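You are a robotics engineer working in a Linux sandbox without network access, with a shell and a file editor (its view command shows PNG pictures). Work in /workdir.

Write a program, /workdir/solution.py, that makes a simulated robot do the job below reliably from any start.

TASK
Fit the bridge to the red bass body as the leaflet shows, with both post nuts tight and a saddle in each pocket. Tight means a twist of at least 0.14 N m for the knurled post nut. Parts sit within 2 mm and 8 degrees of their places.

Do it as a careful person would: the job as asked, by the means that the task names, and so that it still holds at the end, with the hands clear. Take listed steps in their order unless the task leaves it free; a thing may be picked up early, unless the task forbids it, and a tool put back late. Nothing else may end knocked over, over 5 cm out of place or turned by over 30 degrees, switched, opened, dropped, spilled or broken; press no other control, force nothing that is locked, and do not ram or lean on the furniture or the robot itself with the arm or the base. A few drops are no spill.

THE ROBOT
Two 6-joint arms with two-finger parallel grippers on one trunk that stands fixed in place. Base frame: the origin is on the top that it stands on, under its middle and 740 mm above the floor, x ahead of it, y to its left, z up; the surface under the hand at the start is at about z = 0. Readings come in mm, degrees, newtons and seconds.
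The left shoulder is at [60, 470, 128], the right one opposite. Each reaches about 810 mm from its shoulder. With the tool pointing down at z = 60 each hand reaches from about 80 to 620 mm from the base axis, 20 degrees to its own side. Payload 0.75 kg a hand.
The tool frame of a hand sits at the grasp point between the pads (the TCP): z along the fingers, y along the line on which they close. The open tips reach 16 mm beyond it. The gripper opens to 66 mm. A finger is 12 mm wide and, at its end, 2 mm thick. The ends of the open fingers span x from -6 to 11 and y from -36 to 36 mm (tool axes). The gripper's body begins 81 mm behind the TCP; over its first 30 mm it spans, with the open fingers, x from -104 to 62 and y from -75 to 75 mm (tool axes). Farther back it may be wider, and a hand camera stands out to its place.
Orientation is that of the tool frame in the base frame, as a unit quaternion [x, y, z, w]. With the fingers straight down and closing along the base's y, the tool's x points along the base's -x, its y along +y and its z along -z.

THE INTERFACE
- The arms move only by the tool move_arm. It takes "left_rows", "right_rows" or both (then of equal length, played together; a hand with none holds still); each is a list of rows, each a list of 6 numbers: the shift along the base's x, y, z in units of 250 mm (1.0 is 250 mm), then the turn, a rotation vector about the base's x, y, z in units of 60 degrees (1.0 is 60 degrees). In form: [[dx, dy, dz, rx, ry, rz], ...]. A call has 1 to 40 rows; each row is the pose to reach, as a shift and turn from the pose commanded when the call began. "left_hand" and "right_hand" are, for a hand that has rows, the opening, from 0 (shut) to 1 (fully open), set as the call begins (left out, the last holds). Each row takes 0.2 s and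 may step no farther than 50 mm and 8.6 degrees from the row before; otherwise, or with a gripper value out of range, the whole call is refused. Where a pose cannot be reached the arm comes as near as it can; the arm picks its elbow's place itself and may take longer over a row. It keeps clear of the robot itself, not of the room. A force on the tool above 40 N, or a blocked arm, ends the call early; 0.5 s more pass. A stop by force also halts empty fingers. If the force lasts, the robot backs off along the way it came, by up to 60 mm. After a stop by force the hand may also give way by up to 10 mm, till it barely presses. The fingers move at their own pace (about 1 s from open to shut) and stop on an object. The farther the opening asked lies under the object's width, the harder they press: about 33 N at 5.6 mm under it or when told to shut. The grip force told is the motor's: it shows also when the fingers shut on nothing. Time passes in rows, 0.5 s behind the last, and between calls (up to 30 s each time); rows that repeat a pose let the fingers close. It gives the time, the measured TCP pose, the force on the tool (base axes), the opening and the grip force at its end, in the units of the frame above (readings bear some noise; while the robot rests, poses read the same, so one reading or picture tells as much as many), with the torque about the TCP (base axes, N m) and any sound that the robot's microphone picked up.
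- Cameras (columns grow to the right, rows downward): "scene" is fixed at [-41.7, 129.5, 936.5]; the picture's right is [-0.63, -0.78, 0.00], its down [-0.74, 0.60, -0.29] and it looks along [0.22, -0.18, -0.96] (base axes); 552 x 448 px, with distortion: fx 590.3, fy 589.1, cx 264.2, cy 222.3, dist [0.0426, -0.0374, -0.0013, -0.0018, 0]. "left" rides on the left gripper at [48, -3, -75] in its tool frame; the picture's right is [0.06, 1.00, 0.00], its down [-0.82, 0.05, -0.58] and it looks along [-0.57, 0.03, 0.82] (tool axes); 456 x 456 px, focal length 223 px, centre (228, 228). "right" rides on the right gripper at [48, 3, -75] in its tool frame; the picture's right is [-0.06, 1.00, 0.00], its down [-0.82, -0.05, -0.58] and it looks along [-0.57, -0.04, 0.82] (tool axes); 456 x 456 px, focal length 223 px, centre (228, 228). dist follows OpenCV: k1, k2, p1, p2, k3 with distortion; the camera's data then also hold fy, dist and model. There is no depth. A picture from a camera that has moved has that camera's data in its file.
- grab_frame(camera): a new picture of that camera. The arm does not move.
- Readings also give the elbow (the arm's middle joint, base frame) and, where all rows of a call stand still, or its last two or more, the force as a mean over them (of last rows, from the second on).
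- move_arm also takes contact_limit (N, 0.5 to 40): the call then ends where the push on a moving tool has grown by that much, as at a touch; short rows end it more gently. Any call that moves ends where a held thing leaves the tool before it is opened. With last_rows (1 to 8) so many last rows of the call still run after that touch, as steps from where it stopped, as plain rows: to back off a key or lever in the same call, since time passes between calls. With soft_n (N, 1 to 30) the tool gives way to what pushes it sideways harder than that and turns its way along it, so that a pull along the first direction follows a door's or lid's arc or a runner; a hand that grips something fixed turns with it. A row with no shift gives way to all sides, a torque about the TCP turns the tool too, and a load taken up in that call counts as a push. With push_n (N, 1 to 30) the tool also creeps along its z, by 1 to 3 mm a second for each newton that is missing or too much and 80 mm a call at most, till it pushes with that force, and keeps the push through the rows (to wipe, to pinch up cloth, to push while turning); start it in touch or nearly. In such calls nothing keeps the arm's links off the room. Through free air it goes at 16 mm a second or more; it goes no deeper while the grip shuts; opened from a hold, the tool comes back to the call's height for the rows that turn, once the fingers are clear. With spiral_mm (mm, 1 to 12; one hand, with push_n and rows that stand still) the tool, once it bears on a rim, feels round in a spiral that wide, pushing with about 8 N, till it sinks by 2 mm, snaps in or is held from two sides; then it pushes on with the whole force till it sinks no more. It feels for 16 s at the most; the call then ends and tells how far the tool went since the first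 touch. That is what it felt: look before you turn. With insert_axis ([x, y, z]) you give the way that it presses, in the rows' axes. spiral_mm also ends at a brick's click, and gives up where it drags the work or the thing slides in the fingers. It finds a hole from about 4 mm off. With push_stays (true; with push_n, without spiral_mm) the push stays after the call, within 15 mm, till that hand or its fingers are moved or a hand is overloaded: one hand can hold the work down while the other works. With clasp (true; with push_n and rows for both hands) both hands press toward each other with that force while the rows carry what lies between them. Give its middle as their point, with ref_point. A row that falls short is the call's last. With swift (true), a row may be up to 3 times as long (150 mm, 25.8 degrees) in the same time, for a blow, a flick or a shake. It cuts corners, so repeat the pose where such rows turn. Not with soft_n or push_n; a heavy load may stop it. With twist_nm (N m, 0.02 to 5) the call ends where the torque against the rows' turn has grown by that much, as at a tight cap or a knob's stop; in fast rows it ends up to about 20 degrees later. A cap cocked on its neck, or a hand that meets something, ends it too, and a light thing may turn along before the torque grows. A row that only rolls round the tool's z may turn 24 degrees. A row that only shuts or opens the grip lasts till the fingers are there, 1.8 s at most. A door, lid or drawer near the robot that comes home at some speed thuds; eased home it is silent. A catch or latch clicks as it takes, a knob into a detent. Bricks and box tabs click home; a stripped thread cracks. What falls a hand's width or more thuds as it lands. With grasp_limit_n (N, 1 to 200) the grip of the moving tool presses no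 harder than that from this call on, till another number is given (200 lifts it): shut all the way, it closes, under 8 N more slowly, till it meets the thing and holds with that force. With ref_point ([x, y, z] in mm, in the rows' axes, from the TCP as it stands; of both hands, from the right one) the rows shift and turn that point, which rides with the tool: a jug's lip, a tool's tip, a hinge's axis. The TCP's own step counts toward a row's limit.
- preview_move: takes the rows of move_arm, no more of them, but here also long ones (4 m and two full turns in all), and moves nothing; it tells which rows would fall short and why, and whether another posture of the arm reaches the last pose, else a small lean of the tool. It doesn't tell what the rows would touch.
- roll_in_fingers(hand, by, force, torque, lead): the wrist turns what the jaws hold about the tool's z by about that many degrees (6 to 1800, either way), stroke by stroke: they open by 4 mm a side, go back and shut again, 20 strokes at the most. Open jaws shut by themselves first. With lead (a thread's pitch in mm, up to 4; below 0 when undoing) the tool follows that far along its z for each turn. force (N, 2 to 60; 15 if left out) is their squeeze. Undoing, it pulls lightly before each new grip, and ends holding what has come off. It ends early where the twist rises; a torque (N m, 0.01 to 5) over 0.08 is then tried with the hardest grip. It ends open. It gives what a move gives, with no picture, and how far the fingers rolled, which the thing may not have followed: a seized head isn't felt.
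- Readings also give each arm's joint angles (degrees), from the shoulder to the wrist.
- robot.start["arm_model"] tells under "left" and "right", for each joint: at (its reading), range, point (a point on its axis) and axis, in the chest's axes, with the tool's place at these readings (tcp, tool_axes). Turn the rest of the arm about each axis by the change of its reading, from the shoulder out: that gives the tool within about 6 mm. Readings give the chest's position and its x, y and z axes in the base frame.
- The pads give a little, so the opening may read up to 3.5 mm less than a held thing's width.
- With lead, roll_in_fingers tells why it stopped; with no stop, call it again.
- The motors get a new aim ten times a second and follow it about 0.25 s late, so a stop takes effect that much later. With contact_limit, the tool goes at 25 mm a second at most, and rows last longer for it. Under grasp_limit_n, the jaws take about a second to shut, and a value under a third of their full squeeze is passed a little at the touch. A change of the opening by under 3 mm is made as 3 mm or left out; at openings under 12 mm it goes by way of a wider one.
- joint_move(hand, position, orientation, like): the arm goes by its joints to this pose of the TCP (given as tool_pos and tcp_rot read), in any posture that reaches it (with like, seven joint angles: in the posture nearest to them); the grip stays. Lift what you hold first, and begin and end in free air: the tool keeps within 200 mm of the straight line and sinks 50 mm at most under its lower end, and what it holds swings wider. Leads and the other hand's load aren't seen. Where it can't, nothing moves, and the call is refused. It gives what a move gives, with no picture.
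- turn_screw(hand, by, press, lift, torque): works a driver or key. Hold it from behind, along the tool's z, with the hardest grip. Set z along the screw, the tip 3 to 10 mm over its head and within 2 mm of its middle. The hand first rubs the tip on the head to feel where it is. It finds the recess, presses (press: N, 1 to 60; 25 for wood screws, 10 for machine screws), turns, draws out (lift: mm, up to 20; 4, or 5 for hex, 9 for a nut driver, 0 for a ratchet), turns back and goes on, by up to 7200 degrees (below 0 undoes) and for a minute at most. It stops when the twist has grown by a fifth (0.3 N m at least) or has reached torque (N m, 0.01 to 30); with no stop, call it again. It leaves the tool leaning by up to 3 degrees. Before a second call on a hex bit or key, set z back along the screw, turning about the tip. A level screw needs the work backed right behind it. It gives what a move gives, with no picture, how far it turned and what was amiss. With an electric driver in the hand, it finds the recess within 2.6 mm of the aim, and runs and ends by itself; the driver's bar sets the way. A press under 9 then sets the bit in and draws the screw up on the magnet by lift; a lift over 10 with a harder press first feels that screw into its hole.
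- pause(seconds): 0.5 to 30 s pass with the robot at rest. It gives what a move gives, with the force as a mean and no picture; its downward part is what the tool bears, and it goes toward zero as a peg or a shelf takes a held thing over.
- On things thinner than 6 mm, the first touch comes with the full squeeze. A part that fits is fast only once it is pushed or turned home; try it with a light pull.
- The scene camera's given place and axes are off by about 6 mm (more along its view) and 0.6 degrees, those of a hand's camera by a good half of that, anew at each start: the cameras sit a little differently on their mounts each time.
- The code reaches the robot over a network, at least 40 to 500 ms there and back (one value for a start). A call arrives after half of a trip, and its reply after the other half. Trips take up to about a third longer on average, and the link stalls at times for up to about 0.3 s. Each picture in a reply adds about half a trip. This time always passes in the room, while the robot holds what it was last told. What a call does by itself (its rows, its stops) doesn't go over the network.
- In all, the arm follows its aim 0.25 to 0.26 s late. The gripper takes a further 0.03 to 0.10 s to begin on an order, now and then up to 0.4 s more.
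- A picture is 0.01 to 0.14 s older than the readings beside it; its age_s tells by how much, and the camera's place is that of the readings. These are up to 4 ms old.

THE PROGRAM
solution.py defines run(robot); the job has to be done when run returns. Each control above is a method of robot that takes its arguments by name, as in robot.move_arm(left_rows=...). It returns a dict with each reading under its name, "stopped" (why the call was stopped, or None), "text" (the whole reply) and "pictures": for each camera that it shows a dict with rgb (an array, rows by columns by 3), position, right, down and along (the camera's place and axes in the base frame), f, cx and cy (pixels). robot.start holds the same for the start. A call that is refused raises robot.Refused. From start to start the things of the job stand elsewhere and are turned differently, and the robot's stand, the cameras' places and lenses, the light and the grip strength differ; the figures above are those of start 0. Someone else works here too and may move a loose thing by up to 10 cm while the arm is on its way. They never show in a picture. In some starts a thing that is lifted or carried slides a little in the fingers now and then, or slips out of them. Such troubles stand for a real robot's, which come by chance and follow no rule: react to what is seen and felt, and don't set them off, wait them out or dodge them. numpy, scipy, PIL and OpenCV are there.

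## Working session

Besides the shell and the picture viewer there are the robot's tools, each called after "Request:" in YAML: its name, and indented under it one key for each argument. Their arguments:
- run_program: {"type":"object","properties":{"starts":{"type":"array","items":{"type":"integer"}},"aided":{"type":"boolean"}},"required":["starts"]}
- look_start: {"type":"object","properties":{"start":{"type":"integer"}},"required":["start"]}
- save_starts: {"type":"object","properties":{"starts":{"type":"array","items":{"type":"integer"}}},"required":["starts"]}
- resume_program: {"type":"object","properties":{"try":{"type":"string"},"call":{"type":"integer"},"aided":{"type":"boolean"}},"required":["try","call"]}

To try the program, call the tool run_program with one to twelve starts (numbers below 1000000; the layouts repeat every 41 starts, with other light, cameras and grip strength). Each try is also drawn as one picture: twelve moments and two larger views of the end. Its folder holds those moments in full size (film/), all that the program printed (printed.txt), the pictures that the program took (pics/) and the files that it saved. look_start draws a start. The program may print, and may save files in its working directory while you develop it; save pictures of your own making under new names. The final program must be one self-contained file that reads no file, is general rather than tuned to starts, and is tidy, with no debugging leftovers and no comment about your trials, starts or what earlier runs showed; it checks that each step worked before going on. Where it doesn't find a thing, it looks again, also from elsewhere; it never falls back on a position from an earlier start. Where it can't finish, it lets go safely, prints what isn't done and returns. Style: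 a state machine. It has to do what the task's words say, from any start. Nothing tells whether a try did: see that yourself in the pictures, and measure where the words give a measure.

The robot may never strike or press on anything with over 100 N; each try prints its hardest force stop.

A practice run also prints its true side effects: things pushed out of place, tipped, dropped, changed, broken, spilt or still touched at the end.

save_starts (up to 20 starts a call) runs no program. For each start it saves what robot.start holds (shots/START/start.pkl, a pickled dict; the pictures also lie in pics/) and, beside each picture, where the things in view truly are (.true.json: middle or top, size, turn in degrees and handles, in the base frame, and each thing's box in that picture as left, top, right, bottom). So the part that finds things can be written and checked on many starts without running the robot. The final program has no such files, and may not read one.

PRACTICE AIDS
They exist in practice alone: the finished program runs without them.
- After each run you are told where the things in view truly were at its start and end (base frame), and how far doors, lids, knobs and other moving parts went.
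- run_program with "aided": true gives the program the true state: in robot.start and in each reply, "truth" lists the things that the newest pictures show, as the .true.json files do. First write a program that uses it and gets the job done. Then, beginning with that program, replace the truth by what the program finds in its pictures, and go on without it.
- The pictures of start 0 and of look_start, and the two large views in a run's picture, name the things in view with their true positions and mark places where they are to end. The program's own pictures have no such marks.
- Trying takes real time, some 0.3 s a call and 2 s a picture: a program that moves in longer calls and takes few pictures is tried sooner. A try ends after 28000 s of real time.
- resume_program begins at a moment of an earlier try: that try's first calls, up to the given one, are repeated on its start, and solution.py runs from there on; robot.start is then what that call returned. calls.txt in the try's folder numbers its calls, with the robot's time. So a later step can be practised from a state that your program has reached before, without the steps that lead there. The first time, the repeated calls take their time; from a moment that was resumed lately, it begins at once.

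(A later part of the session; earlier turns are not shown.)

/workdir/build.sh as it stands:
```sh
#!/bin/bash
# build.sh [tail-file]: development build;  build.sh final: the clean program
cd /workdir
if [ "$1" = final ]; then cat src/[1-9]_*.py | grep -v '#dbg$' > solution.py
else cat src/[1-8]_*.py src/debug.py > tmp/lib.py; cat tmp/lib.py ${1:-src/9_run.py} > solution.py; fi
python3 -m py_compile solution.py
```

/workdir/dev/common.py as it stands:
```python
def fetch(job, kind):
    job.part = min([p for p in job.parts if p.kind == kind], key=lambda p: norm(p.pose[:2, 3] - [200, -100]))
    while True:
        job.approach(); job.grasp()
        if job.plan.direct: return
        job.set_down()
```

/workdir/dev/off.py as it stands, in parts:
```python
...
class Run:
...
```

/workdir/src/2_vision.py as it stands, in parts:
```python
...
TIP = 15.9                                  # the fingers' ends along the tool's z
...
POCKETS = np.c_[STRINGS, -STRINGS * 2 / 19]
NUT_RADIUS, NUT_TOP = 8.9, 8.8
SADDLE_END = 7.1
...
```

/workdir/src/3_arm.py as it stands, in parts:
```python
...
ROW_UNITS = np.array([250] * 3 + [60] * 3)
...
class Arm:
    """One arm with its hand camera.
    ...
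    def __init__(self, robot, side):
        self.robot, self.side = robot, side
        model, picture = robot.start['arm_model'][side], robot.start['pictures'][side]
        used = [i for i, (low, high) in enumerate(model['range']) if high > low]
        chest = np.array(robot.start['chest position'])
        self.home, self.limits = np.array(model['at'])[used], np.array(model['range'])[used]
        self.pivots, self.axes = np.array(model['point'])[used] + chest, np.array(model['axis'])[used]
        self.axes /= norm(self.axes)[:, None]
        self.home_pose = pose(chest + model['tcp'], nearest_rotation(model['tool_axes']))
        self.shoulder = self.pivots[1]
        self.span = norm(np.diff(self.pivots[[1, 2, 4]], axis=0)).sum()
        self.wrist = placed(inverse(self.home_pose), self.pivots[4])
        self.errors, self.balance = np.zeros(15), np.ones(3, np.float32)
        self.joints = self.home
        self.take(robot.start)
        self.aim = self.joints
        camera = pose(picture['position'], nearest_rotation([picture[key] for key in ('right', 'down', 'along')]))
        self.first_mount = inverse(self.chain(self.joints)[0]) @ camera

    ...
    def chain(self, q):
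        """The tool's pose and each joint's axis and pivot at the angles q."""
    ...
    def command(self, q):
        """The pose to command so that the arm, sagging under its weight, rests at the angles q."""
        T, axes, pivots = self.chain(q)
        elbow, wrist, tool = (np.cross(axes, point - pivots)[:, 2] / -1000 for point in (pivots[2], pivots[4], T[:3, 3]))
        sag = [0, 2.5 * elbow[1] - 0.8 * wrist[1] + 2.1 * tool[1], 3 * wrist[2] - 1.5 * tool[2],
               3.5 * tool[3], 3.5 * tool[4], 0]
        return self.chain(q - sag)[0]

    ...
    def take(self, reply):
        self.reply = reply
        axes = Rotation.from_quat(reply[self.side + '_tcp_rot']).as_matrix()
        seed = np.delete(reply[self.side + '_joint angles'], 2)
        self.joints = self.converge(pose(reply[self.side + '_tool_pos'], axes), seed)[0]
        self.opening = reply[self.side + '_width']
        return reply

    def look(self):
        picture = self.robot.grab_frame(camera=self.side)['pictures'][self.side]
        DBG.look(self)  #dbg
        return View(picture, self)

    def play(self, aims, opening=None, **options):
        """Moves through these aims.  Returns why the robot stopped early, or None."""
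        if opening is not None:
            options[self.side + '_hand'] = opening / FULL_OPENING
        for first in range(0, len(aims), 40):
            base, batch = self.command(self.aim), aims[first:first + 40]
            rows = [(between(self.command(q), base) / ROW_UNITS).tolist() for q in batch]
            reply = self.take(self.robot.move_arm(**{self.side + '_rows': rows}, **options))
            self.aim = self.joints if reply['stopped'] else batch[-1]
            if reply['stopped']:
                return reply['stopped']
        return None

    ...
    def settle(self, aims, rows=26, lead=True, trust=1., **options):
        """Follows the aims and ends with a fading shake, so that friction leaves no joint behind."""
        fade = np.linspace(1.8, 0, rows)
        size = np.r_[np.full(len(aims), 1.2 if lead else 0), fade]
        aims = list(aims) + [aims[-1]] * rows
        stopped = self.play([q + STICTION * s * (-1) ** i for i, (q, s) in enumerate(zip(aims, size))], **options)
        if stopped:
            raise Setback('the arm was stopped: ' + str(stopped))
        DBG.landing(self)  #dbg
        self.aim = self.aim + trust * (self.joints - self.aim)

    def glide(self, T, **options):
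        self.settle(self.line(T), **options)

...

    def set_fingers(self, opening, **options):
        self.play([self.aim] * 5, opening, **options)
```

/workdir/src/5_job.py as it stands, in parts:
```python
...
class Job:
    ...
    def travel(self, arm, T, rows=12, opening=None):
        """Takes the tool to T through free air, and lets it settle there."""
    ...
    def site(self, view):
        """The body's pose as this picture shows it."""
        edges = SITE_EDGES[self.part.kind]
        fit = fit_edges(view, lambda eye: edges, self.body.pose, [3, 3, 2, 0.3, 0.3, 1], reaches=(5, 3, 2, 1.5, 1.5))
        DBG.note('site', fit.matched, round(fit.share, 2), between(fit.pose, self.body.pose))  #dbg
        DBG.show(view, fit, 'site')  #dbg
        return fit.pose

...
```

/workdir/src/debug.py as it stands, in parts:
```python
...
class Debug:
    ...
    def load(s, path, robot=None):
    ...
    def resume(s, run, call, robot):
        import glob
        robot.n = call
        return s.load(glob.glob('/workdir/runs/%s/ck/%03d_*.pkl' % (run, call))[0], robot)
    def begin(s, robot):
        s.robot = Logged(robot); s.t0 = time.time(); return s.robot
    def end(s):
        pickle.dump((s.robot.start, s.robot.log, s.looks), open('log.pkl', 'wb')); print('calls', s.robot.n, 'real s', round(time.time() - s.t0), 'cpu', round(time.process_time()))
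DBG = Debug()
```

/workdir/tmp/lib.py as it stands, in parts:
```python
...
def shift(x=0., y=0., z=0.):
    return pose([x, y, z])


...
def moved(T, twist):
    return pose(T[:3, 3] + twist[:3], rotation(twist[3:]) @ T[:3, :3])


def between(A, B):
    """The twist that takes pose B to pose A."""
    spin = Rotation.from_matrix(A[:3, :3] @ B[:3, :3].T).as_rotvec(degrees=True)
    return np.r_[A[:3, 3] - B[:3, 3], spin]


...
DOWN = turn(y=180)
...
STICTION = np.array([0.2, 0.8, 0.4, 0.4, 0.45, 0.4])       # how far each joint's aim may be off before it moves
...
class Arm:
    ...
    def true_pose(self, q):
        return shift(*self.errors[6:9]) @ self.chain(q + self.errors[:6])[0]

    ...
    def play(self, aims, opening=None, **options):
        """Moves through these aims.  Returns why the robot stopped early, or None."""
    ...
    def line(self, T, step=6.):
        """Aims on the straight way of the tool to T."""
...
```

View /workdir/tmp/a.png

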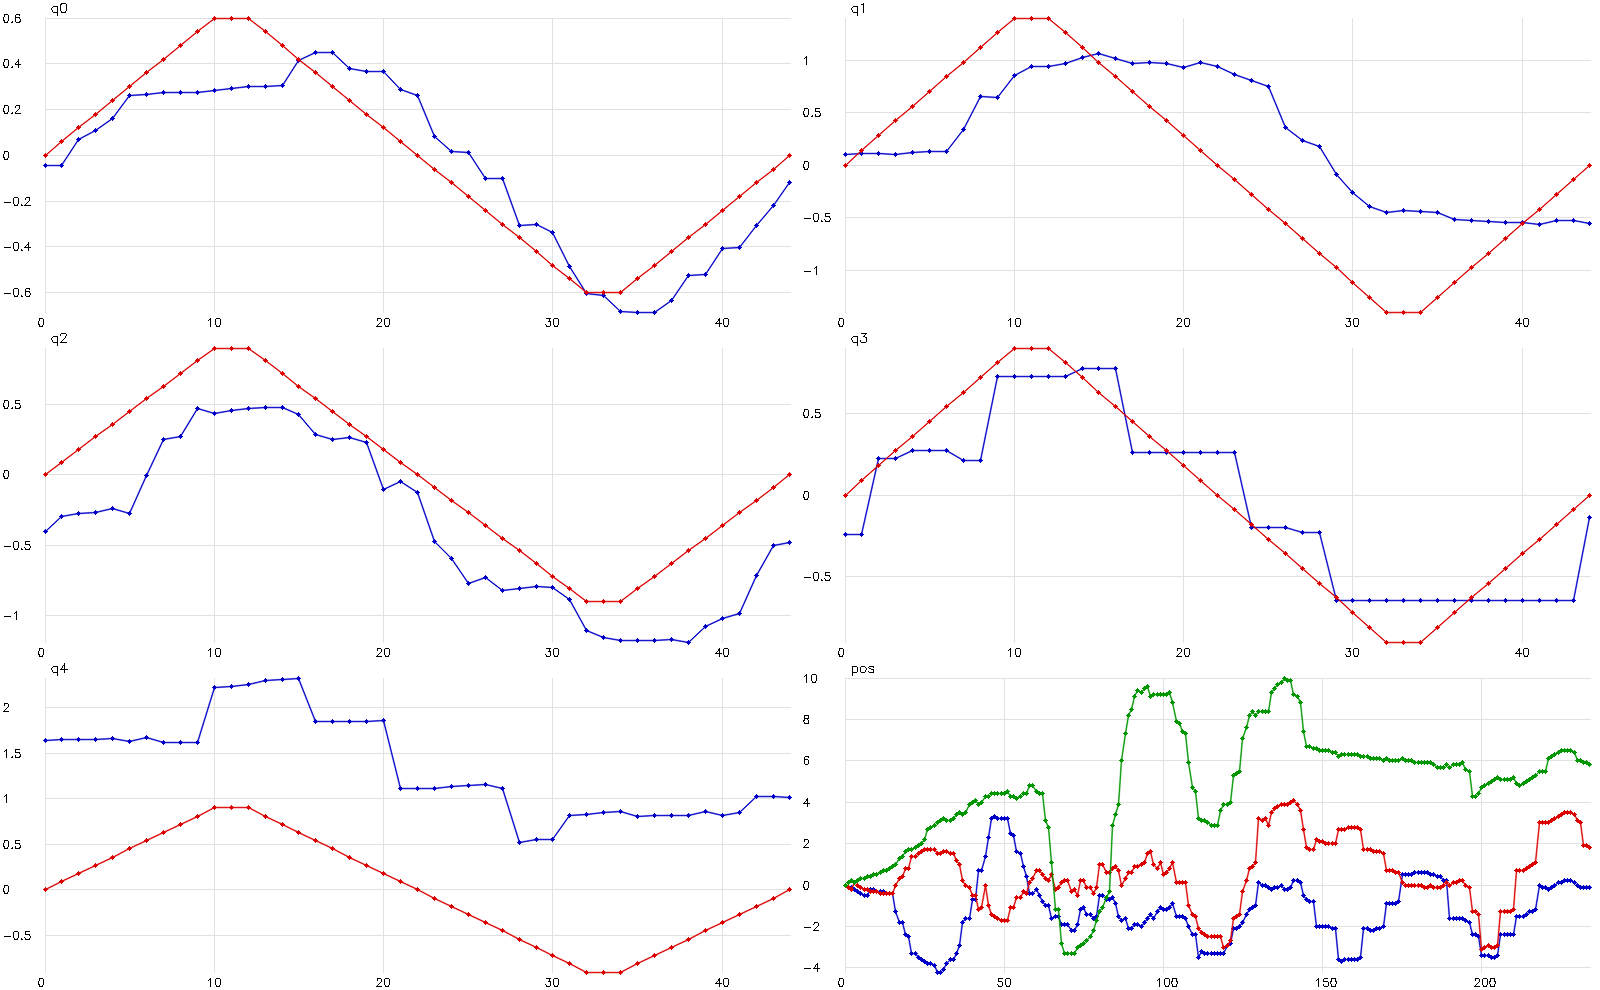

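```bash
cd /workdir && cat > dev/x4.py <<'E'
def run(robot):
    robot = DBG.begin(robot); rng = np.random.default_rng(0); out = []
    try:
        job = Job(robot); arm = job.right
        V = {'a': (STICTION, 1.8, 0, 26), 'b': (STICTION, 2.6, .6, 26), 'c': (STICTION * [1, 1.3, 1.6, 1, 1, 1], 1.8, .3, 20), 'd': (STICTION * [1.5, 1.6, 2.2, 1, 1, 1], 1.8, .3, 20), 'e': (STICTION * [1.5, 1.6, 2.2, 1, 1, 1], 1.8, .3, 10)}
        for P in ([283, -100, 130], [390, -130, 130]):
            job.travel(arm, shift(*P) @ DOWN)
            for name, (S, a, b, n) in V.items():
                for i in range(8):
                    aims = arm.line(shift(*P + rng.uniform(-2, 2, 3) + [0, 0, 5 * (-1) ** i]) @ DOWN); q0 = arm.aim
                    size = np.r_[np.full(len(aims), 1.2), np.linspace(a, b, n), 0]
                    aims += [aims[-1]] * (n + 1)
                    arm.play([q + S * s * (-1) ** k for k, (q, s) in enumerate(zip(aims, size))])
                    out.append((P[0], name, i, arm.aim - q0, arm.joints - arm.aim, between(arm.tool, arm.true_pose(arm.aim))))
    finally:
        pickle.dump(out, open('out.pkl', 'wb')); DBG.end()
E
./build.sh dev/x4.py; cat > tmp/r.py <<'E'
import pickle,sys,glob,numpy as np
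np.set_printoptions(precision=2,suppress=True,linewidth=200)
for f in sorted(glob.glob('runs/%s_*/out.pkl'%sys.argv[1])):
    o=pickle.load(open(f,'rb')); print(f)
    for k in dict.fromkeys((x[0],x[1]) for x in o):
        r=[x for x in o if x[:2]==k]; Q=np.array([x[4] for x in r]); P=np.array([x[5] for x in r]); s=np.array([(-1)**x[2] for x in r])[:,None]
        hq=(Q*s).mean(0); hp=(P*s).mean(0)
        print(k,'hyst q',hq[:5],'sd q',(Q-hq*s).std(0)[:5],'| hyst',hp[:3],'sd',(P-hp*s).std(0)[:3],'mean',P.mean(0)[:3])
E
```

```text
(no output)
```

Request:
run_program:
  starts: [0,4,17]
  aided: true

```text
start 0: the program crashed; ended at 58 s after 11 calls; force stops 0; side effects: none; picture: runs/014_start0/film.png
truly, at the start (base frame, mm): bridge bar middle [339.0, 71.0, 5.0], turned -96.0 degrees; brass saddle middle [142.0, 81.0, 8.0], turned -114.0 degrees; brass saddle middle [181.0, 101.0, 8.0], turned 51.0 degrees; brass saddle middle [113.0, 44.0, 8.0], turned -169.0 degrees; brass saddle middle [344.0, 23.0, 8.0], turned -37.0 degrees; knurled post nut middle [368.0, 154.0, 5.0], turned -127.0 degrees; knurled post nut middle [253.0, 157.0, 5.0], turned 169.0 degrees; red bass body middle [283.0, -224.0, 32.0], turned -90.0 degrees; wound coil middle [328.0, 260.0, 6.0], turned -93.0 degrees; pole piece middle [201.0, 209.0, 19.0], turned 90.0 degrees; wound coil middle [268.0, 260.0, 6.0], turned -88.0 degrees; bridge leaflet middle [542.0, -80.0, 133.0], turned -90.0 degrees; pole piece middle [201.0, 243.0, 19.0], turned 90.0 degrees; pole piece middle [165.0, 209.0, 19.0], turned 90.0 degrees; pole piece middle [201.0, 277.0, 19.0], turned 90.0 degrees; pole piece middle [165.0, 243.0, 19.0], turned 90.0 degrees
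truly, at the end (base frame, mm): bridge bar middle [339.0, 71.0, 5.0], turned -96.0 degrees; brass saddle middle [142.0, 81.0, 8.0], turned -114.0 degrees; brass saddle middle [181.0, 101.0, 8.0], turned 51.0 degrees; brass saddle middle [113.0, 44.0, 8.0], turned -169.0 degrees; brass saddle middle [344.0, 23.0, 8.0], turned -37.0 degrees; knurled post nut middle [368.0, 154.0, 5.0], turned -127.0 degrees; knurled post nut middle [253.0, 157.0, 5.0], turned 169.0 degrees; red bass body middle [283.0, -224.0, 32.0], turned -90.0 degrees; bridge leaflet middle [542.0, -80.0, 133.0], turned -90.0 degrees; pickup leaflet middle [542.0, 450.0, 133.0], turned -90.0 degrees; pole piece middle [201.0, 311.0, 19.0], turned 90.0 degrees; wound coil middle [328.0, 260.0, 6.0], turned -93.0 degrees; pole piece middle [201.0, 277.0, 19.0], turned 90.0 degrees; wound coil middle [268.0, 260.0, 6.0], turned -88.0 degrees; pole piece middle [165.0, 311.0, 19.0], turned 90.0 degrees; pole piece middle [201.0, 243.0, 19.0], turned 90.0 degrees
calls 10 real s 27 cpu 2
Traceback (most recent call last):
  File "solution.py", line 1169, in run
    arm.play([q + S * s * (-1) ** k for k, (q, s) in enumerate(zip(aims, size))])
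    ~~~~~~~~^^^^^^^^^^^^^^^^^^^^^^^^^^^^^^^^^^^^^^^^^^^^^^^^^^^^^^^^^^^^^^^^^^^^^
  File "solution.py", line 558, in play
    reply = self.take(self.robot.move_arm(**{self.side + '_rows': rows}, **options))
                      ~~~~~~~~~~~~~~~~~~~^^^^^^^^^^^^^^^^^^^^^^^^^^^^^^^^^^^^^^^^^^
  File "solution.py", line 1084, in call
    o = f(**k); s.n += 1
Refused: row 4 steps farther than a row can; nothing moved

start 4: the program crashed; ended at 60 s after 11 calls; force stops 0; side effects: none; picture: runs/014_start4/film.png
truly, at the start (base frame, mm): bridge bar middle [360.0, 64.0, 5.0], turned -91.0 degrees; brass saddle middle [386.0, 16.0, 8.0], turned 92.0 degrees; brass saddle middle [303.0, 107.0, 8.0], turned 45.0 degrees; brass saddle middle [121.0, 156.0, 8.0], turned 85.0 degrees; brass saddle middle [373.0, 160.0, 8.0], turned -76.0 degrees; knurled post nut middle [252.0, 131.0, 5.0], turned -58.0 degrees; knurled post nut middle [359.0, 114.0, 5.0], turned 101.0 degrees; wound coil middle [328.0, 260.0, 6.0], turned -93.0 degrees; wound coil middle [268.0, 260.0, 6.0], turned -88.0 degrees; bridge leaflet middle [545.0, -59.0, 133.0], turned -90.0 degrees; pole piece middle [201.0, 243.0, 19.0], turned 90.0 degrees; pole piece middle [201.0, 277.0, 19.0], turned 90.0 degrees; pole piece middle [201.0, 209.0, 19.0], turned 90.0 degrees; red bass body middle [283.0, -224.0, 32.0], turned -90.0 degrees; pole piece middle [201.0, 311.0, 19.0], turned 90.0 degrees; pole piece middle [165.0, 243.0, 19.0], turned 90.0 degrees
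truly, at the end (base frame, mm): bridge bar middle [360.0, 64.0, 5.0], turned -91.0 degrees; brass saddle middle [386.0, 16.0, 8.0], turned 92.0 degrees; brass saddle middle [303.0, 107.0, 8.0], turned 45.0 degrees; brass saddle middle [121.0, 156.0, 8.0], turned 85.0 degrees; brass saddle middle [373.0, 160.0, 8.0], turned -76.0 degrees; knurled post nut middle [252.0, 131.0, 5.0], turned -58.0 degrees; knurled post nut middle [359.0, 114.0, 5.0], turned 101.0 degrees; red bass body middle [283.0, -224.0, 32.0], turned -90.0 degrees; bridge leaflet middle [545.0, -59.0, 133.0], turned -90.0 degrees; pickup leaflet middle [542.0, 450.0, 133.0], turned -90.0 degrees; pole piece middle [201.0, 311.0, 19.0], turned 90.0 degrees; wound coil middle [328.0, 260.0, 6.0], turned -93.0 degrees; wound coil middle [268.0, 260.0, 6.0], turned -88.0 degrees; pole piece middle [201.0, 277.0, 19.0], turned 90.0 degrees; pole piece middle [165.0, 311.0, 19.0], turned 90.0 degrees; pole piece middle [201.0, 209.0, 19.0], turned 90.0 degrees
calls 10 real s 26 cpu 2
Traceback (most recent call last):
  File "solution.py", line 1169, in run
    arm.play([q + S * s * (-1) ** k for k, (q, s) in enumerate(zip(aims, size))])
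    ~~~~~~~~^^^^^^^^^^^^^^^^^^^^^^^^^^^^^^^^^^^^^^^^^^^^^^^^^^^^^^^^^^^^^^^^^^^^^
  File "solution.py", line 558, in play
    reply = self.take(self.robot.move_arm(**{self.side + '_rows': rows}, **options))
                      ~~~~~~~~~~~~~~~~~~~^^^^^^^^^^^^^^^^^^^^^^^^^^^^^^^^^^^^^^^^^^
  File "solution.py", line 1084, in call
    o = f(**k); s.n += 1
Refused: row 4 steps farther than a row can; nothing moved

start 17: the program crashed; ended at 62 s after 11 calls; force stops 0; side effects: none; picture: runs/014_start17/film.png
truly, at the start (base frame, mm): bridge bar middle [547.0, -23.0, 5.0], turned 78.0 degrees; brass saddle middle [150.0, -238.0, 8.0], turned 88.0 degrees; brass saddle middle [101.0, -130.0, 8.0], turned -69.0 degrees; brass saddle middle [353.0, -131.0, 8.0], turned -121.0 degrees; brass saddle middle [213.0, -56.0, 8.0], turned -116.0 degrees; knurled post nut middle [105.0, -269.0, 5.0], turned 173.0 degrees; knurled post nut middle [423.0, -128.0, 5.0], turned -46.0 degrees; red bass body middle [333.0, -424.0, 32.0], turned -90.0 degrees; alnico bar middle [308.0, 435.0, 18.0], turned -90.0 degrees; bridge leaflet middle [592.0, -280.0, 133.0], turned -90.0 degrees; pickup leaflet middle [592.0, 250.0, 133.0], turned -90.0 degrees
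truly, at the end (base frame, mm): bridge bar middle [547.0, -23.0, 5.0], turned 78.0 degrees; brass saddle middle [150.0, -238.0, 8.0], turned 88.0 degrees; brass saddle middle [101.0, -130.0, 8.0], turned -69.0 degrees; brass saddle middle [353.0, -131.0, 8.0], turned -121.0 degrees; brass saddle middle [213.0, -56.0, 8.0], turned -116.0 degrees; knurled post nut middle [105.0, -269.0, 5.0], turned 173.0 degrees; knurled post nut middle [423.0, -128.0, 5.0], turned -46.0 degrees; pole piece middle [251.0, 9.0, 19.0], turned 90.0 degrees; pole piece middle [215.0, 9.0, 19.0], turned 90.0 degrees; pole piece middle [251.0, 43.0, 19.0], turned 90.0 degrees; pole piece middle [215.0, 43.0, 19.0], turned 90.0 degrees; wound coil middle [318.0, 60.0, 6.0], turned -88.0 degrees; pole piece middle [251.0, 77.0, 19.0], turned 90.0 degrees; pole piece middle [215.0, 77.0, 19.0], turned 90.0 degrees; wound coil middle [378.0, 60.0, 6.0], turned -93.0 degrees; pole piece middle [251.0, 111.0, 19.0], turned 90.0 degrees
calls 10 real s 27 cpu 2
Traceback (most recent call last):
  File "solution.py", line 1169, in run
    arm.play([q + S * s * (-1) ** k for k, (q, s) in enumerate(zip(aims, size))])
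    ~~~~~~~~^^^^^^^^^^^^^^^^^^^^^^^^^^^^^^^^^^^^^^^^^^^^^^^^^^^^^^^^^^^^^^^^^^^^^
  File "solution.py", line 558, in play
    reply = self.take(self.robot.move_arm(**{self.side + '_rows': rows}, **options))
                      ~~~~~~~~~~~~~~~~~~~^^^^^^^^^^^^^^^^^^^^^^^^^^^^^^^^^^^^^^^^^^
  File "solution.py", line 1084, in call
    o = f(**k); s.n += 1
Refused: row 4 steps farther than a row can; nothing moved
```

```bash
cd /workdir && python3 tmp/r.py 014
```

```text
runs/014_start0/out.pkl
(283, 'a') hyst q [ 0.01  0.08  0.02 -0.02 -0.01] sd q [0.05 0.08 0.07 0.04 0.19] | hyst [-0.05 -0.06 -0.71] sd [0.33 0.61 0.62] mean [-0.   -0.17  2.04]
runs/014_start17/out.pkl
(283, 'a') hyst q [ 0.01  0.04  0.03 -0.07 -0.01] sd q [0.07 0.1  0.17 0.06 0.11] | hyst [ 0.09 -0.2  -0.44] sd [0.43 0.59 0.6 ] mean [0.61 0.27 1.1 ]
runs/014_start4/out.pkl
(283, 'a') hyst q [ 0.    0.04  0.01  0.05 -0.02] sd q [0.04 0.1  0.12 0.08 0.1 ] | hyst [-0.16  0.09 -0.37] sd [0.35 0.33 0.34] mean [-0.56  0.08  2.5 ]
```

```bash
cd /workdir && python3 - <<'E'
p='src/2_vision.py'; s=open(p).read()
s=s.replace("NUT_RADIUS, NUT_TOP = 8.9, 8.8","NUT_RADIUS, NUT_TOP = 8.8, 9.")
open(p,'w').write(s)
p='src/3_arm.py'; s=open(p).read()
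s=s.replace('''    def set_fingers''','''    def roll(self, angle, step=20.):
        """Turns the last joint to this angle."""
        goal = np.r_[self.aim[:5], angle]
        count = int(np.ceil(abs(angle - self.aim[5]) / step + 1e-6))
        return self.play(list(np.linspace(self.aim, goal, count + 1)[1:]) + [goal] * 2)

    def set_fingers''')
open(p,'w').write(s)
E
cat dev/common.py - > dev/x3.py <<'E'
def nuts(r): return [(t['centre'], t['yaw'], t['tilt']) for t in r.get('truth', []) if t['centre'][2] > 25 and t['name'][:3] in ('knu', 'red')]
def run(robot):
    robot = DBG.begin(robot)
    try:
        job = DBG.resume('013_start0', 125, robot); arm = job.right
        def tell(s): r = arm.reply; print(s, 'torque', r['right_wrist_torque'], 'F', r['right_mean force'], 'lag', (arm.aim - arm.joints)[5].round(2), 'tool', between(arm.tool, axis)[:5], 'w', arm.opening, r['right_gripper_force'], nuts(r), r['clock'])
        axis = job.last_site @ shift(50, 0, 57 + 3 + TIP) @ DOWN
        print(arm.aim)
        arm.roll(160); tell('first')
        arm.set_fingers(28); tell('open')
        arm.roll(0)
        T = arm.true_pose(arm.aim); axis = job.site(arm.look()) @ shift(50, 0, 57 + 3 + TIP) @ DOWN; T[:3, 3] = axis[:3, 3]
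        arm.glide(T, trust=.5); tell('centred')
        for k in range(10):
            arm.roll(-150); arm.set_fingers(0, grasp_limit_n=12 if k < 8 else 20 if k < 9 else 200); tell('shut')
            arm.roll(150); tell('turned'); arm.set_fingers(26)
        arm.roll(0); job.site(arm.look()); tell('end')
    finally:
        DBG.end()
E
./build.sh dev/x3.py
```

```text
(no output)
```

Request:
resume_program:
  try: "013_start0"
  call: 125
  aided: true

```text
start 0: the program crashed; ended at 448 s after 5 calls; force stops 0; side effects: none; picture: runs/015_start0/film.png
truly, at the start (base frame, mm): bridge bar middle [339.0, 71.0, 5.0], turned -96.0 degrees; brass saddle middle [142.0, 81.0, 8.0], turned -114.0 degrees; brass saddle middle [181.0, 101.0, 8.0], turned 51.0 degrees; brass saddle middle [113.0, 44.0, 8.0], turned -169.0 degrees; brass saddle middle [344.0, 23.0, 8.0], turned -37.0 degrees; knurled post nut middle [368.0, 154.0, 5.0], turned -127.0 degrees; knurled post nut middle [253.0, 157.0, 5.0], turned 169.0 degrees; red bass body middle [283.0, -224.0, 32.0], turned -90.0 degrees; wound coil middle [328.0, 260.0, 6.0], turned -93.0 degrees; pole piece middle [201.0, 209.0, 19.0], turned 90.0 degrees; wound coil middle [268.0, 260.0, 6.0], turned -88.0 degrees; bridge leaflet middle [542.0, -80.0, 133.0], turned -90.0 degrees; pole piece middle [201.0, 243.0, 19.0], turned 90.0 degrees; pole piece middle [165.0, 209.0, 19.0], turned 90.0 degrees; pole piece middle [201.0, 277.0, 19.0], turned 90.0 degrees; pole piece middle [165.0, 243.0, 19.0], turned 90.0 degrees
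truly, at the end (base frame, mm): bridge bar middle [282.0, -89.0, 52.0], turned -89.0 degrees; brass saddle middle [142.0, 81.0, 8.0], turned -114.0 degrees; brass saddle middle [181.0, 101.0, 8.0], turned 51.0 degrees; brass saddle middle [113.0, 44.0, 8.0], turned -169.0 degrees; brass saddle middle [344.0, 23.0, 8.0], turned -37.0 degrees; knurled post nut middle [368.0, 154.0, 5.0], turned -127.0 degrees; knurled post nut middle [332.0, -89.0, 67.0], turned 62.0 degrees; red bass body middle [282.0, -224.0, 32.0], turned -90.0 degrees; bridge leaflet middle [542.0, -80.0, 133.0], turned -90.0 degrees; pickup leaflet middle [542.0, 450.0, 133.0], turned -90.0 degrees; pole piece middle [201.0, 311.0, 19.0], turned 90.0 degrees; wound coil middle [328.0, 260.0, 6.0], turned -93.0 degrees; wound coil middle [268.0, 260.0, 6.0], turned -88.0 degrees; pole piece middle [201.0, 277.0, 19.0], turned 90.0 degrees; pole piece middle [165.0, 311.0, 19.0], turned 90.0 degrees; pole piece middle [201.0, 209.0, 19.0], turned 90.0 degrees
[53.83 25.52 82.08  2.15 72.47 50.88]
first torque [0.25, 0.0, 0.06] F [-5.76, -7.27, -0.6] lag 0.26 tool [-0.43 -2.22  5.81 -1.04 -1.42] w 16.6 32.9 [([332.0, -89.0, 67.0], 62.0, 0), ([282.0, -224.0, 32.0], -90.0, 0)] 436.9
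open torque [-0.18, 0.17, -0.01] F [-3.66, -4.83, -1.0] lag -0.06 tool [ 0.34 -1.    6.79 -0.64 -1.27] w 27.5 0.0 [([332.0, -89.0, 67.0], 62.0, 0), ([282.0, -224.0, 32.0], -90.0, 0)] 438.7
#129 site 117 0.77 [-1.15  0.5  -0.31 -0.24 -0.18  0.36]
calls 130 real s 10 cpu 1
Traceback (most recent call last):
  File "solution.py", line 1181, in run
    arm.glide(T, trust=.5); tell('centred')
                            ~~~~^^^^^^^^^^^
  File "solution.py", line 1174, in tell
    def tell(s): r = arm.reply; print(s, 'torque', r['right_wrist_torque'], 'F', r['right_mean force'], 'lag', (arm.aim - arm.joints)[5].round(2), 'tool', between(arm.tool, axis)[:5], 'w', arm.opening, r['right_gripper_force'], nuts(r), r['clock'])
                                                                                 ~^^^^^^^^^^^^^^^^^^^^
KeyError: 'right_mean force'
```

```bash
cd /workdir && head -14 runs/015_start0/printed.txt | cut -c1-230
```

```text
[53.83 25.52 82.08  2.15 72.47 50.88]
first torque [0.25, 0.0, 0.06] F [-5.76, -7.27, -0.6] lag 0.26 tool [-0.43 -2.22  5.81 -1.04 -1.42] w 16.6 32.9 [([332.0, -89.0, 67.0], 62.0, 0), ([282.0, -224.0, 32.0], -90.0, 0)] 436.9
open torque [-0.18, 0.17, -0.01] F [-3.66, -4.83, -1.0] lag -0.06 tool [ 0.34 -1.    6.79 -0.64 -1.27] w 27.5 0.0 [([332.0, -89.0, 67.0], 62.0, 0), ([282.0, -224.0, 32.0], -90.0, 0)] 438.7
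#129 site 117 0.77 [-1.15  0.5  -0.31 -0.24 -0.18  0.36]
calls 130 real s 10 cpu 1
Traceback (most recent call last):
  File "solution.py", line 1181, in run
    arm.glide(T, trust=.5); tell('centred')
                            ~~~~^^^^^^^^^^^
  File "solution.py", line 1174, in tell
```

```bash
cd /workdir && sed -i "s/r\['right_mean force'\]/r['right_wrist_force']/" dev/x3.py && ./build.sh dev/x3.py
```

```text
(no output)
```

Request:
resume_program:
  try: "013_start0"
  call: 125
  aided: true

```text
start 0: the program ran to its end; ended at 571 s after 47 calls; force stops 0; side effects: none; picture: runs/016_start0/film.png
truly, at the start (base frame, mm): bridge bar middle [339.0, 71.0, 5.0], turned -96.0 degrees; brass saddle middle [142.0, 81.0, 8.0], turned -114.0 degrees; brass saddle middle [181.0, 101.0, 8.0], turned 51.0 degrees; brass saddle middle [113.0, 44.0, 8.0], turned -169.0 degrees; brass saddle middle [344.0, 23.0, 8.0], turned -37.0 degrees; knurled post nut middle [368.0, 154.0, 5.0], turned -127.0 degrees; knurled post nut middle [253.0, 157.0, 5.0], turned 169.0 degrees; red bass body middle [283.0, -224.0, 32.0], turned -90.0 degrees; wound coil middle [328.0, 260.0, 6.0], turned -93.0 degrees; pole piece middle [201.0, 209.0, 19.0], turned 90.0 degrees; wound coil middle [268.0, 260.0, 6.0], turned -88.0 degrees; bridge leaflet middle [542.0, -80.0, 133.0], turned -90.0 degrees; pole piece middle [201.0, 243.0, 19.0], turned 90.0 degrees; pole piece middle [165.0, 209.0, 19.0], turned 90.0 degrees; pole piece middle [201.0, 277.0, 19.0], turned 90.0 degrees; pole piece middle [165.0, 243.0, 19.0], turned 90.0 degrees
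truly, at the end (base frame, mm): bridge bar middle [289.0, -82.0, 52.0], turned -90.0 degrees; brass saddle middle [142.0, 81.0, 8.0], turned -114.0 degrees; brass saddle middle [181.0, 101.0, 8.0], turned 51.0 degrees; brass saddle middle [113.0, 44.0, 8.0], turned -169.0 degrees; brass saddle middle [344.0, 23.0, 8.0], turned -37.0 degrees; knurled post nut middle [368.0, 154.0, 5.0], turned -127.0 degrees; knurled post nut middle [339.0, -82.0, 62.0], turned 141.0 degrees; red bass body middle [287.0, -217.0, 32.0], turned -90.0 degrees; bridge leaflet middle [542.0, -80.0, 133.0], turned -90.0 degrees; pickup leaflet middle [542.0, 450.0, 133.0], turned -90.0 degrees; pole piece middle [201.0, 311.0, 19.0], turned 90.0 degrees; wound coil middle [328.0, 260.0, 6.0], turned -93.0 degrees; wound coil middle [268.0, 260.0, 6.0], turned -88.0 degrees; pole piece middle [201.0, 277.0, 19.0], turned 90.0 degrees; pole piece middle [165.0, 311.0, 19.0], turned 90.0 degrees; pole piece middle [201.0, 243.0, 19.0], turned 90.0 degrees
 [([332.0, -89.0, 63.0], 7.0, 0), ([282.0, -224.0, 32.0], -90.0, 0)] 507.2
shut torque [0.03, 0.05, -0.01] F [-0.3, -1.9, 0.2] lag 0.29 tool [ 0.03 -0.25  1.14  0.26 -1.58] w 17.0 9.7 [([332.0, -89.0, 63.0], 7.0, 0), ([282.0, -224.0, 32.0], -90.0, 0)] 515.3
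turned torque [-0.04, 0.14, 0.04] F [0.8, 0.2, 1.0] lag 0.39 tool [ 0.02 -0.26  0.73 -0.2  -0.9 ] w 17.0 9.9 [([332.0, -89.0, 62.0], 67.0, 0), ([282.0, -224.0, 32.0], -90.0, 0)] 519.5
shut torque [0.01, 0.05, -0.06] F [0.5, -0.3, -0.6] lag 0.16 tool [ 0.52 -0.14  0.95  0.42 -1.57] w 16.9 9.5 [([332.0, -89.0, 62.0], 67.0, 0), ([282.0, -224.0, 32.0], -90.0, 0)] 527.6
turned torque [-0.02, 0.15, 0.06] F [0.9, 0.3, -0.5] lag 0.64 tool [ 0.26  2.48  1.01  0.44 -0.74] w 17.2 10.3 [([332.0, -89.0, 62.0], 142.0, 0), ([282.0, -224.0, 32.0], -90.0, 0)] 531.8
shut torque [-0.2, 0.17, 0.03] F [2.4, 3.3, 1.4] lag 0.15 tool [ 0.9   0.07  1.23  0.56 -1.24] w 17.4 9.4 [([332.0, -89.0, 62.0], 142.0, 0), ([282.0, -224.0, 32.0], -90.0, 0)] 540.3
   #161 move_arm {} stopped: stopped in row 9 (right hand): the held thing left the tool; the commanded pose is now the measured one | right joints allow a turn about the tool's z of: [170.0, -180.0] stopped in row 9 (right hand): the held thing left the tool; the commanded pose is now the measured one
turned torque [0.2, -0.12, -0.04] F [-2.4, -3.8, -1.2] lag 0.0 tool [-1.06 -8.56  2.26 -1.94  1.87] w 0.0 6.5 [([334.0, -85.0, 62.0], 142.0, 0), ([284.0, -220.0, 32.0], -90.0, 0)] 543.0
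shut torque [0.14, -0.19, -0.01] F [-1.1, -2.0, 0.5] lag 0.31 tool [ 0.81 -8.31  3.86 -0.63 -3.43] w 0.0 25.8 [([334.0, -85.0, 62.0], 142.0, 0), ([284.0, -220.0, 32.0], -90.0, 0)] 549.7
turned torque [-0.29, 0.23, 0.07] F [-5.0, -3.4, 7.8] lag 0.82 tool [-9.37 -7.25  2.44 -3.13 -1.84] w 0.0 25.8 [([334.0, -85.0, 62.0], 142.0, 0), ([284.0, -220.0, 32.0], -90.0, 0)] 553.9
shut torque [0.02, -0.11, -0.02] F [-3.6, -3.6, -0.5] lag 0.14 tool [-0.95 -8.41  4.39 -0.45 -3.57] w 0.0 23.2 [([338.0, -83.0, 62.0], 141.0, 0), ([287.0, -217.0, 32.0], -90.0, 0)] 562.2
turned torque [0.13, 0.05, 0.02] F [-1.5, -0.6, 1.8] lag 0.53 tool [-3.78 -6.57  4.31 -1.73 -1.51] w 0.0 23.1 [([338.0, -83.0, 62.0], 141.0, 0), ([287.0, -217.0, 32.0], -90.0, 0)] 566.4
#172 site 10 0.06 [ 0.43  0.59  0.24 -0.   -0.01 -0.32]
end torque [0.16, -0.11, -0.02] F [-4.8, -6.9, -1.8] lag 0.49 tool [-2.58 -8.48  4.   -1.42  1.84] w 26.0 0.0 [([339.0, -82.0, 62.0], 141.0, 0), ([287.0, -217.0, 32.0], -90.0, 0)] 571.0
calls 172 real s 125 cpu 2
```

```bash
cd /workdir && sed -n 5,19p runs/016_start0/printed.txt | cut -c1-230
```

```text
centred torque [-0.19, 0.18, -0.03] F [1.3, 2.1, 1.0] lag -0.05 tool [ 0.5   1.06  0.93 -0.49  0.32] w 27.5 0.1 [([332.0, -89.0, 67.0], 62.0, 0), ([282.0, -224.0, 32.0], -90.0, 0)] 447.6
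shut torque [0.06, 0.03, -0.03] F [-0.3, -1.6, 0.1] lag 0.04 tool [ 1.    0.06  0.83  0.41 -1.4 ] w 17.0 9.4 [([332.0, -89.0, 67.0], 63.0, 0), ([282.0, -224.0, 32.0], -90.0, 0)] 452.9
turned torque [-0.17, 0.2, 0.06] F [3.1, 3.4, -0.3] lag 0.24 tool [ 0.19  0.66  0.03  0.07 -0.89] w 16.9 10.2 [([332.0, -89.0, 66.0], 127.0, 0), ([282.0, -224.0, 32.0], -90.0, 0)] 457.6
shut torque [-0.17, 0.19, 0.01] F [2.6, 3.4, 1.2] lag 0.17 tool [ 1.   -0.14  0.43  0.41 -1.41] w 16.9 9.8 [([332.0, -89.0, 66.0], 127.0, 0), ([282.0, -224.0, 32.0], -90.0, 0)] 465.8
turned torque [0.11, 0.02, 0.03] F [0.5, 0.1, 0.0] lag 0.33 tool [ 0.09  0.45  0.31  0.06 -0.76] w 16.9 9.4 [([332.0, -89.0, 66.0], -172.0, 0), ([282.0, -224.0, 32.0], -90.0, 0)] 469.9
shut torque [0.09, 0.05, 0.02] F [-1.1, -1.1, -1.0] lag 0.18 tool [ 0.02 -0.25  0.64  0.26 -1.57] w 17.0 10.1 [([332.0, -89.0, 66.0], -172.0, 0), ([282.0, -224.0, 32.0], -90.0, 0)] 478.3
turned torque [0.12, 0.04, -0.02] F [-0.9, -0.7, -0.9] lag 0.39 tool [-0.   -0.26  0.31 -0.07 -0.77] w 17.0 10.5 [([332.0, -89.0, 65.0], -112.0, 0), ([282.0, -224.0, 32.0], -90.0, 0)] 482.5
shut torque [0.08, 0.04, -0.01] F [-1.1, -1.9, -0.5] lag 0.14 tool [ 0.61 -0.24  0.93  0.41 -1.4 ] w 17.0 9.9 [([332.0, -89.0, 65.0], -112.0, 0), ([282.0, -224.0, 32.0], -90.0, 0)] 490.6
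turned torque [0.19, -0.02, 0.01] F [-2.1, -1.6, -0.5] lag 0.44 tool [ 0.19  0.15  0.51  0.05 -0.76] w 16.9 10.2 [([332.0, -89.0, 64.0], -53.0, 0), ([282.0, -224.0, 32.0], -90.0, 0)] 494.8
shut torque [0.02, 0.03, -0.03] F [-0.9, -1.5, -0.1] lag 0.12 tool [ 0.71  0.06  0.93  0.41 -1.41] w 16.9 9.6 [([332.0, -89.0, 64.0], -53.0, 0), ([282.0, -224.0, 32.0], -90.0, 0)] 502.9
turned torque [0.24, -0.03, -0.02] F [-1.4, -3.3, 0.1] lag 0.17 tool [ 0.2   0.46  0.73  0.07 -0.89] w 16.9 9.5 [([332.0, -89.0, 63.0], 7.0, 0), ([282.0, -224.0, 32.0], -90.0, 0)] 507.2
shut torque [0.03, 0.05, -0.01] F [-0.3, -1.9, 0.2] lag 0.29 tool [ 0.03 -0.25  1.14  0.26 -1.58] w 17.0 9.7 [([332.0, -89.0, 63.0], 7.0, 0), ([282.0, -224.0, 32.0], -90.0, 0)] 515.3
turned torque [-0.04, 0.14, 0.04] F [0.8, 0.2, 1.0] lag 0.39 tool [ 0.02 -0.26  0.73 -0.2  -0.9 ] w 17.0 9.9 [([332.0, -89.0, 62.0], 67.0, 0), ([282.0, -224.0, 32.0], -90.0, 0)] 519.5
shut torque [0.01, 0.05, -0.06] F [0.5, -0.3, -0.6] lag 0.16 tool [ 0.52 -0.14  0.95  0.42 -1.57] w 16.9 9.5 [([332.0, -89.0, 62.0], 67.0, 0), ([282.0, -224.0, 32.0], -90.0, 0)] 527.6
turned torque [-0.02, 0.15, 0.06] F [0.9, 0.3, -0.5] lag 0.64 tool [ 0.26  2.48  1.01  0.44 -0.74] w 17.2 10.3 [([332.0, -89.0, 62.0], 142.0, 0), ([282.0, -224.0, 32.0], -90.0, 0)] 531.8
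```

```bash
cd /workdir && python3 - <<'E'
p='src/3_arm.py'; s=open(p).read()
s=s.replace('''        self.aim = self.joints
        camera =''','''        self.aim, self.trim = self.joints, np.zeros(6)
        self.commanded = self.command(self.aim)
        camera =''')
s=s.replace("return self.chain(q - sag)[0]","return self.chain(q - sag + self.trim)[0]")
s=s.replace('''            base, batch = self.command(self.aim), aims[first:first + 40]
            rows = [(between(self.command(q), base) / ROW_UNITS).tolist() for q in batch]
            reply = self.take(self.robot.move_arm(**{self.side + '_rows': rows}, **options))
            self.aim = self.joints if reply['stopped'] else batch[-1]
            if reply['stopped']:
                return reply['stopped']
''','''            batch = aims[first:first + 40]
            rows = [(between(self.command(q), self.commanded) / ROW_UNITS).tolist() for q in batch]
            reply = self.take(self.robot.move_arm(**{self.side + '_rows': rows}, **options))
            if reply['stopped']:
                self.aim, self.commanded = self.joints, self.chain(self.joints)[0]
                return reply['stopped']
            self.aim, self.commanded = batch[-1], self.command(batch[-1])
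''')
s=s.replace('''        self.aim = self.aim + trust * (self.joints - self.aim)
''','''        learnt = trust * (self.joints - self.aim)
        self.aim, self.trim = self.aim + learnt, self.trim - learnt
''')
s=s.replace("def roll(self, angle, step=20.):","def roll(self, angle, step=20., **options):").replace("+ [goal] * 2)","+ [goal] * 2, **options)")
open(p,'w').write(s)
E
./build.sh dev/x3.py; python3 - <<'E'
exec(open('dev/off.py').read())
class R: pass
o=[]
for s in range(40):
    r=R(); r.start=pickle.load(open(f'shots/{s}/start.pkl','rb')); o.append([np.r_[between(a.commanded,DOWN),between(a.tool,DOWN)[2:]] for a in (Arm(r,'left'),Arm(r,'right'))])
o=np.array(o); print(o.mean(0)); print(o.std(0))
# real command orientation along run 013 if the first was exactly DOWN
r=Run('012_start0'); C=DOWN.copy(); C[:3,3]=r.job.right.commanded[:3,3]; a=r.job.right
for n,(name,k,rep) in enumerate(r.log):
    if 'right_rows' in k:
        C=moved(C,np.array(k['right_rows'][-1])*ROW_UNITS); a.take(rep)
        if n%4==0: print(n+1,between(C,a.command(a.joints)),a.joints)
E
```

```text
[[ 337.73  193.66  254.75   -0.31   -0.28   -0.21  245.73    0.56    0.57   -0.21]
 [ 335.29 -225.61  266.24    0.25   -0.26    0.23  258.65   -0.51    0.57    0.23]]
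[[ 40.17 161.63  29.29   0.26   0.09   0.13  31.     0.3    0.14   0.13]
 [ 30.21 130.76  33.31   0.24   0.12   0.11  35.29   0.23   0.13   0.11]]
57 [ 0.1  -1.45 -3.99 -1.02  0.26 -0.43] [71.89 47.08 55.64  2.89 76.31 38.67]
65 [ 0.27  1.24  6.85  0.4  -0.29 -0.25] [58.62 19.5  87.04  2.37 73.83 55.97]
69 [-0.03  0.18  3.2  -0.21  0.11 -0.33] [58.45 20.44 89.31  3.15 70.39 55.41]
73 [-0.08  1.38  2.68 -0.01  0.02 -0.17] [58.37 20.48 89.21  3.05 70.81 55.48]
77 [ 0.75  0.88  1.62 -0.2  -0.07 -0.3 ] [58.44 20.86 89.82  3.2  69.63 55.22]
81 [ 0.27  0.96  0.91 -0.34  0.02 -0.49] [58.38 21.52 90.88  3.21 67.76 54.94]
85 [-0.41  0.23  2.16 -0.23  0.13 -0.28] [58.42 22.02 90.96  3.05 67.2  55.25]
```

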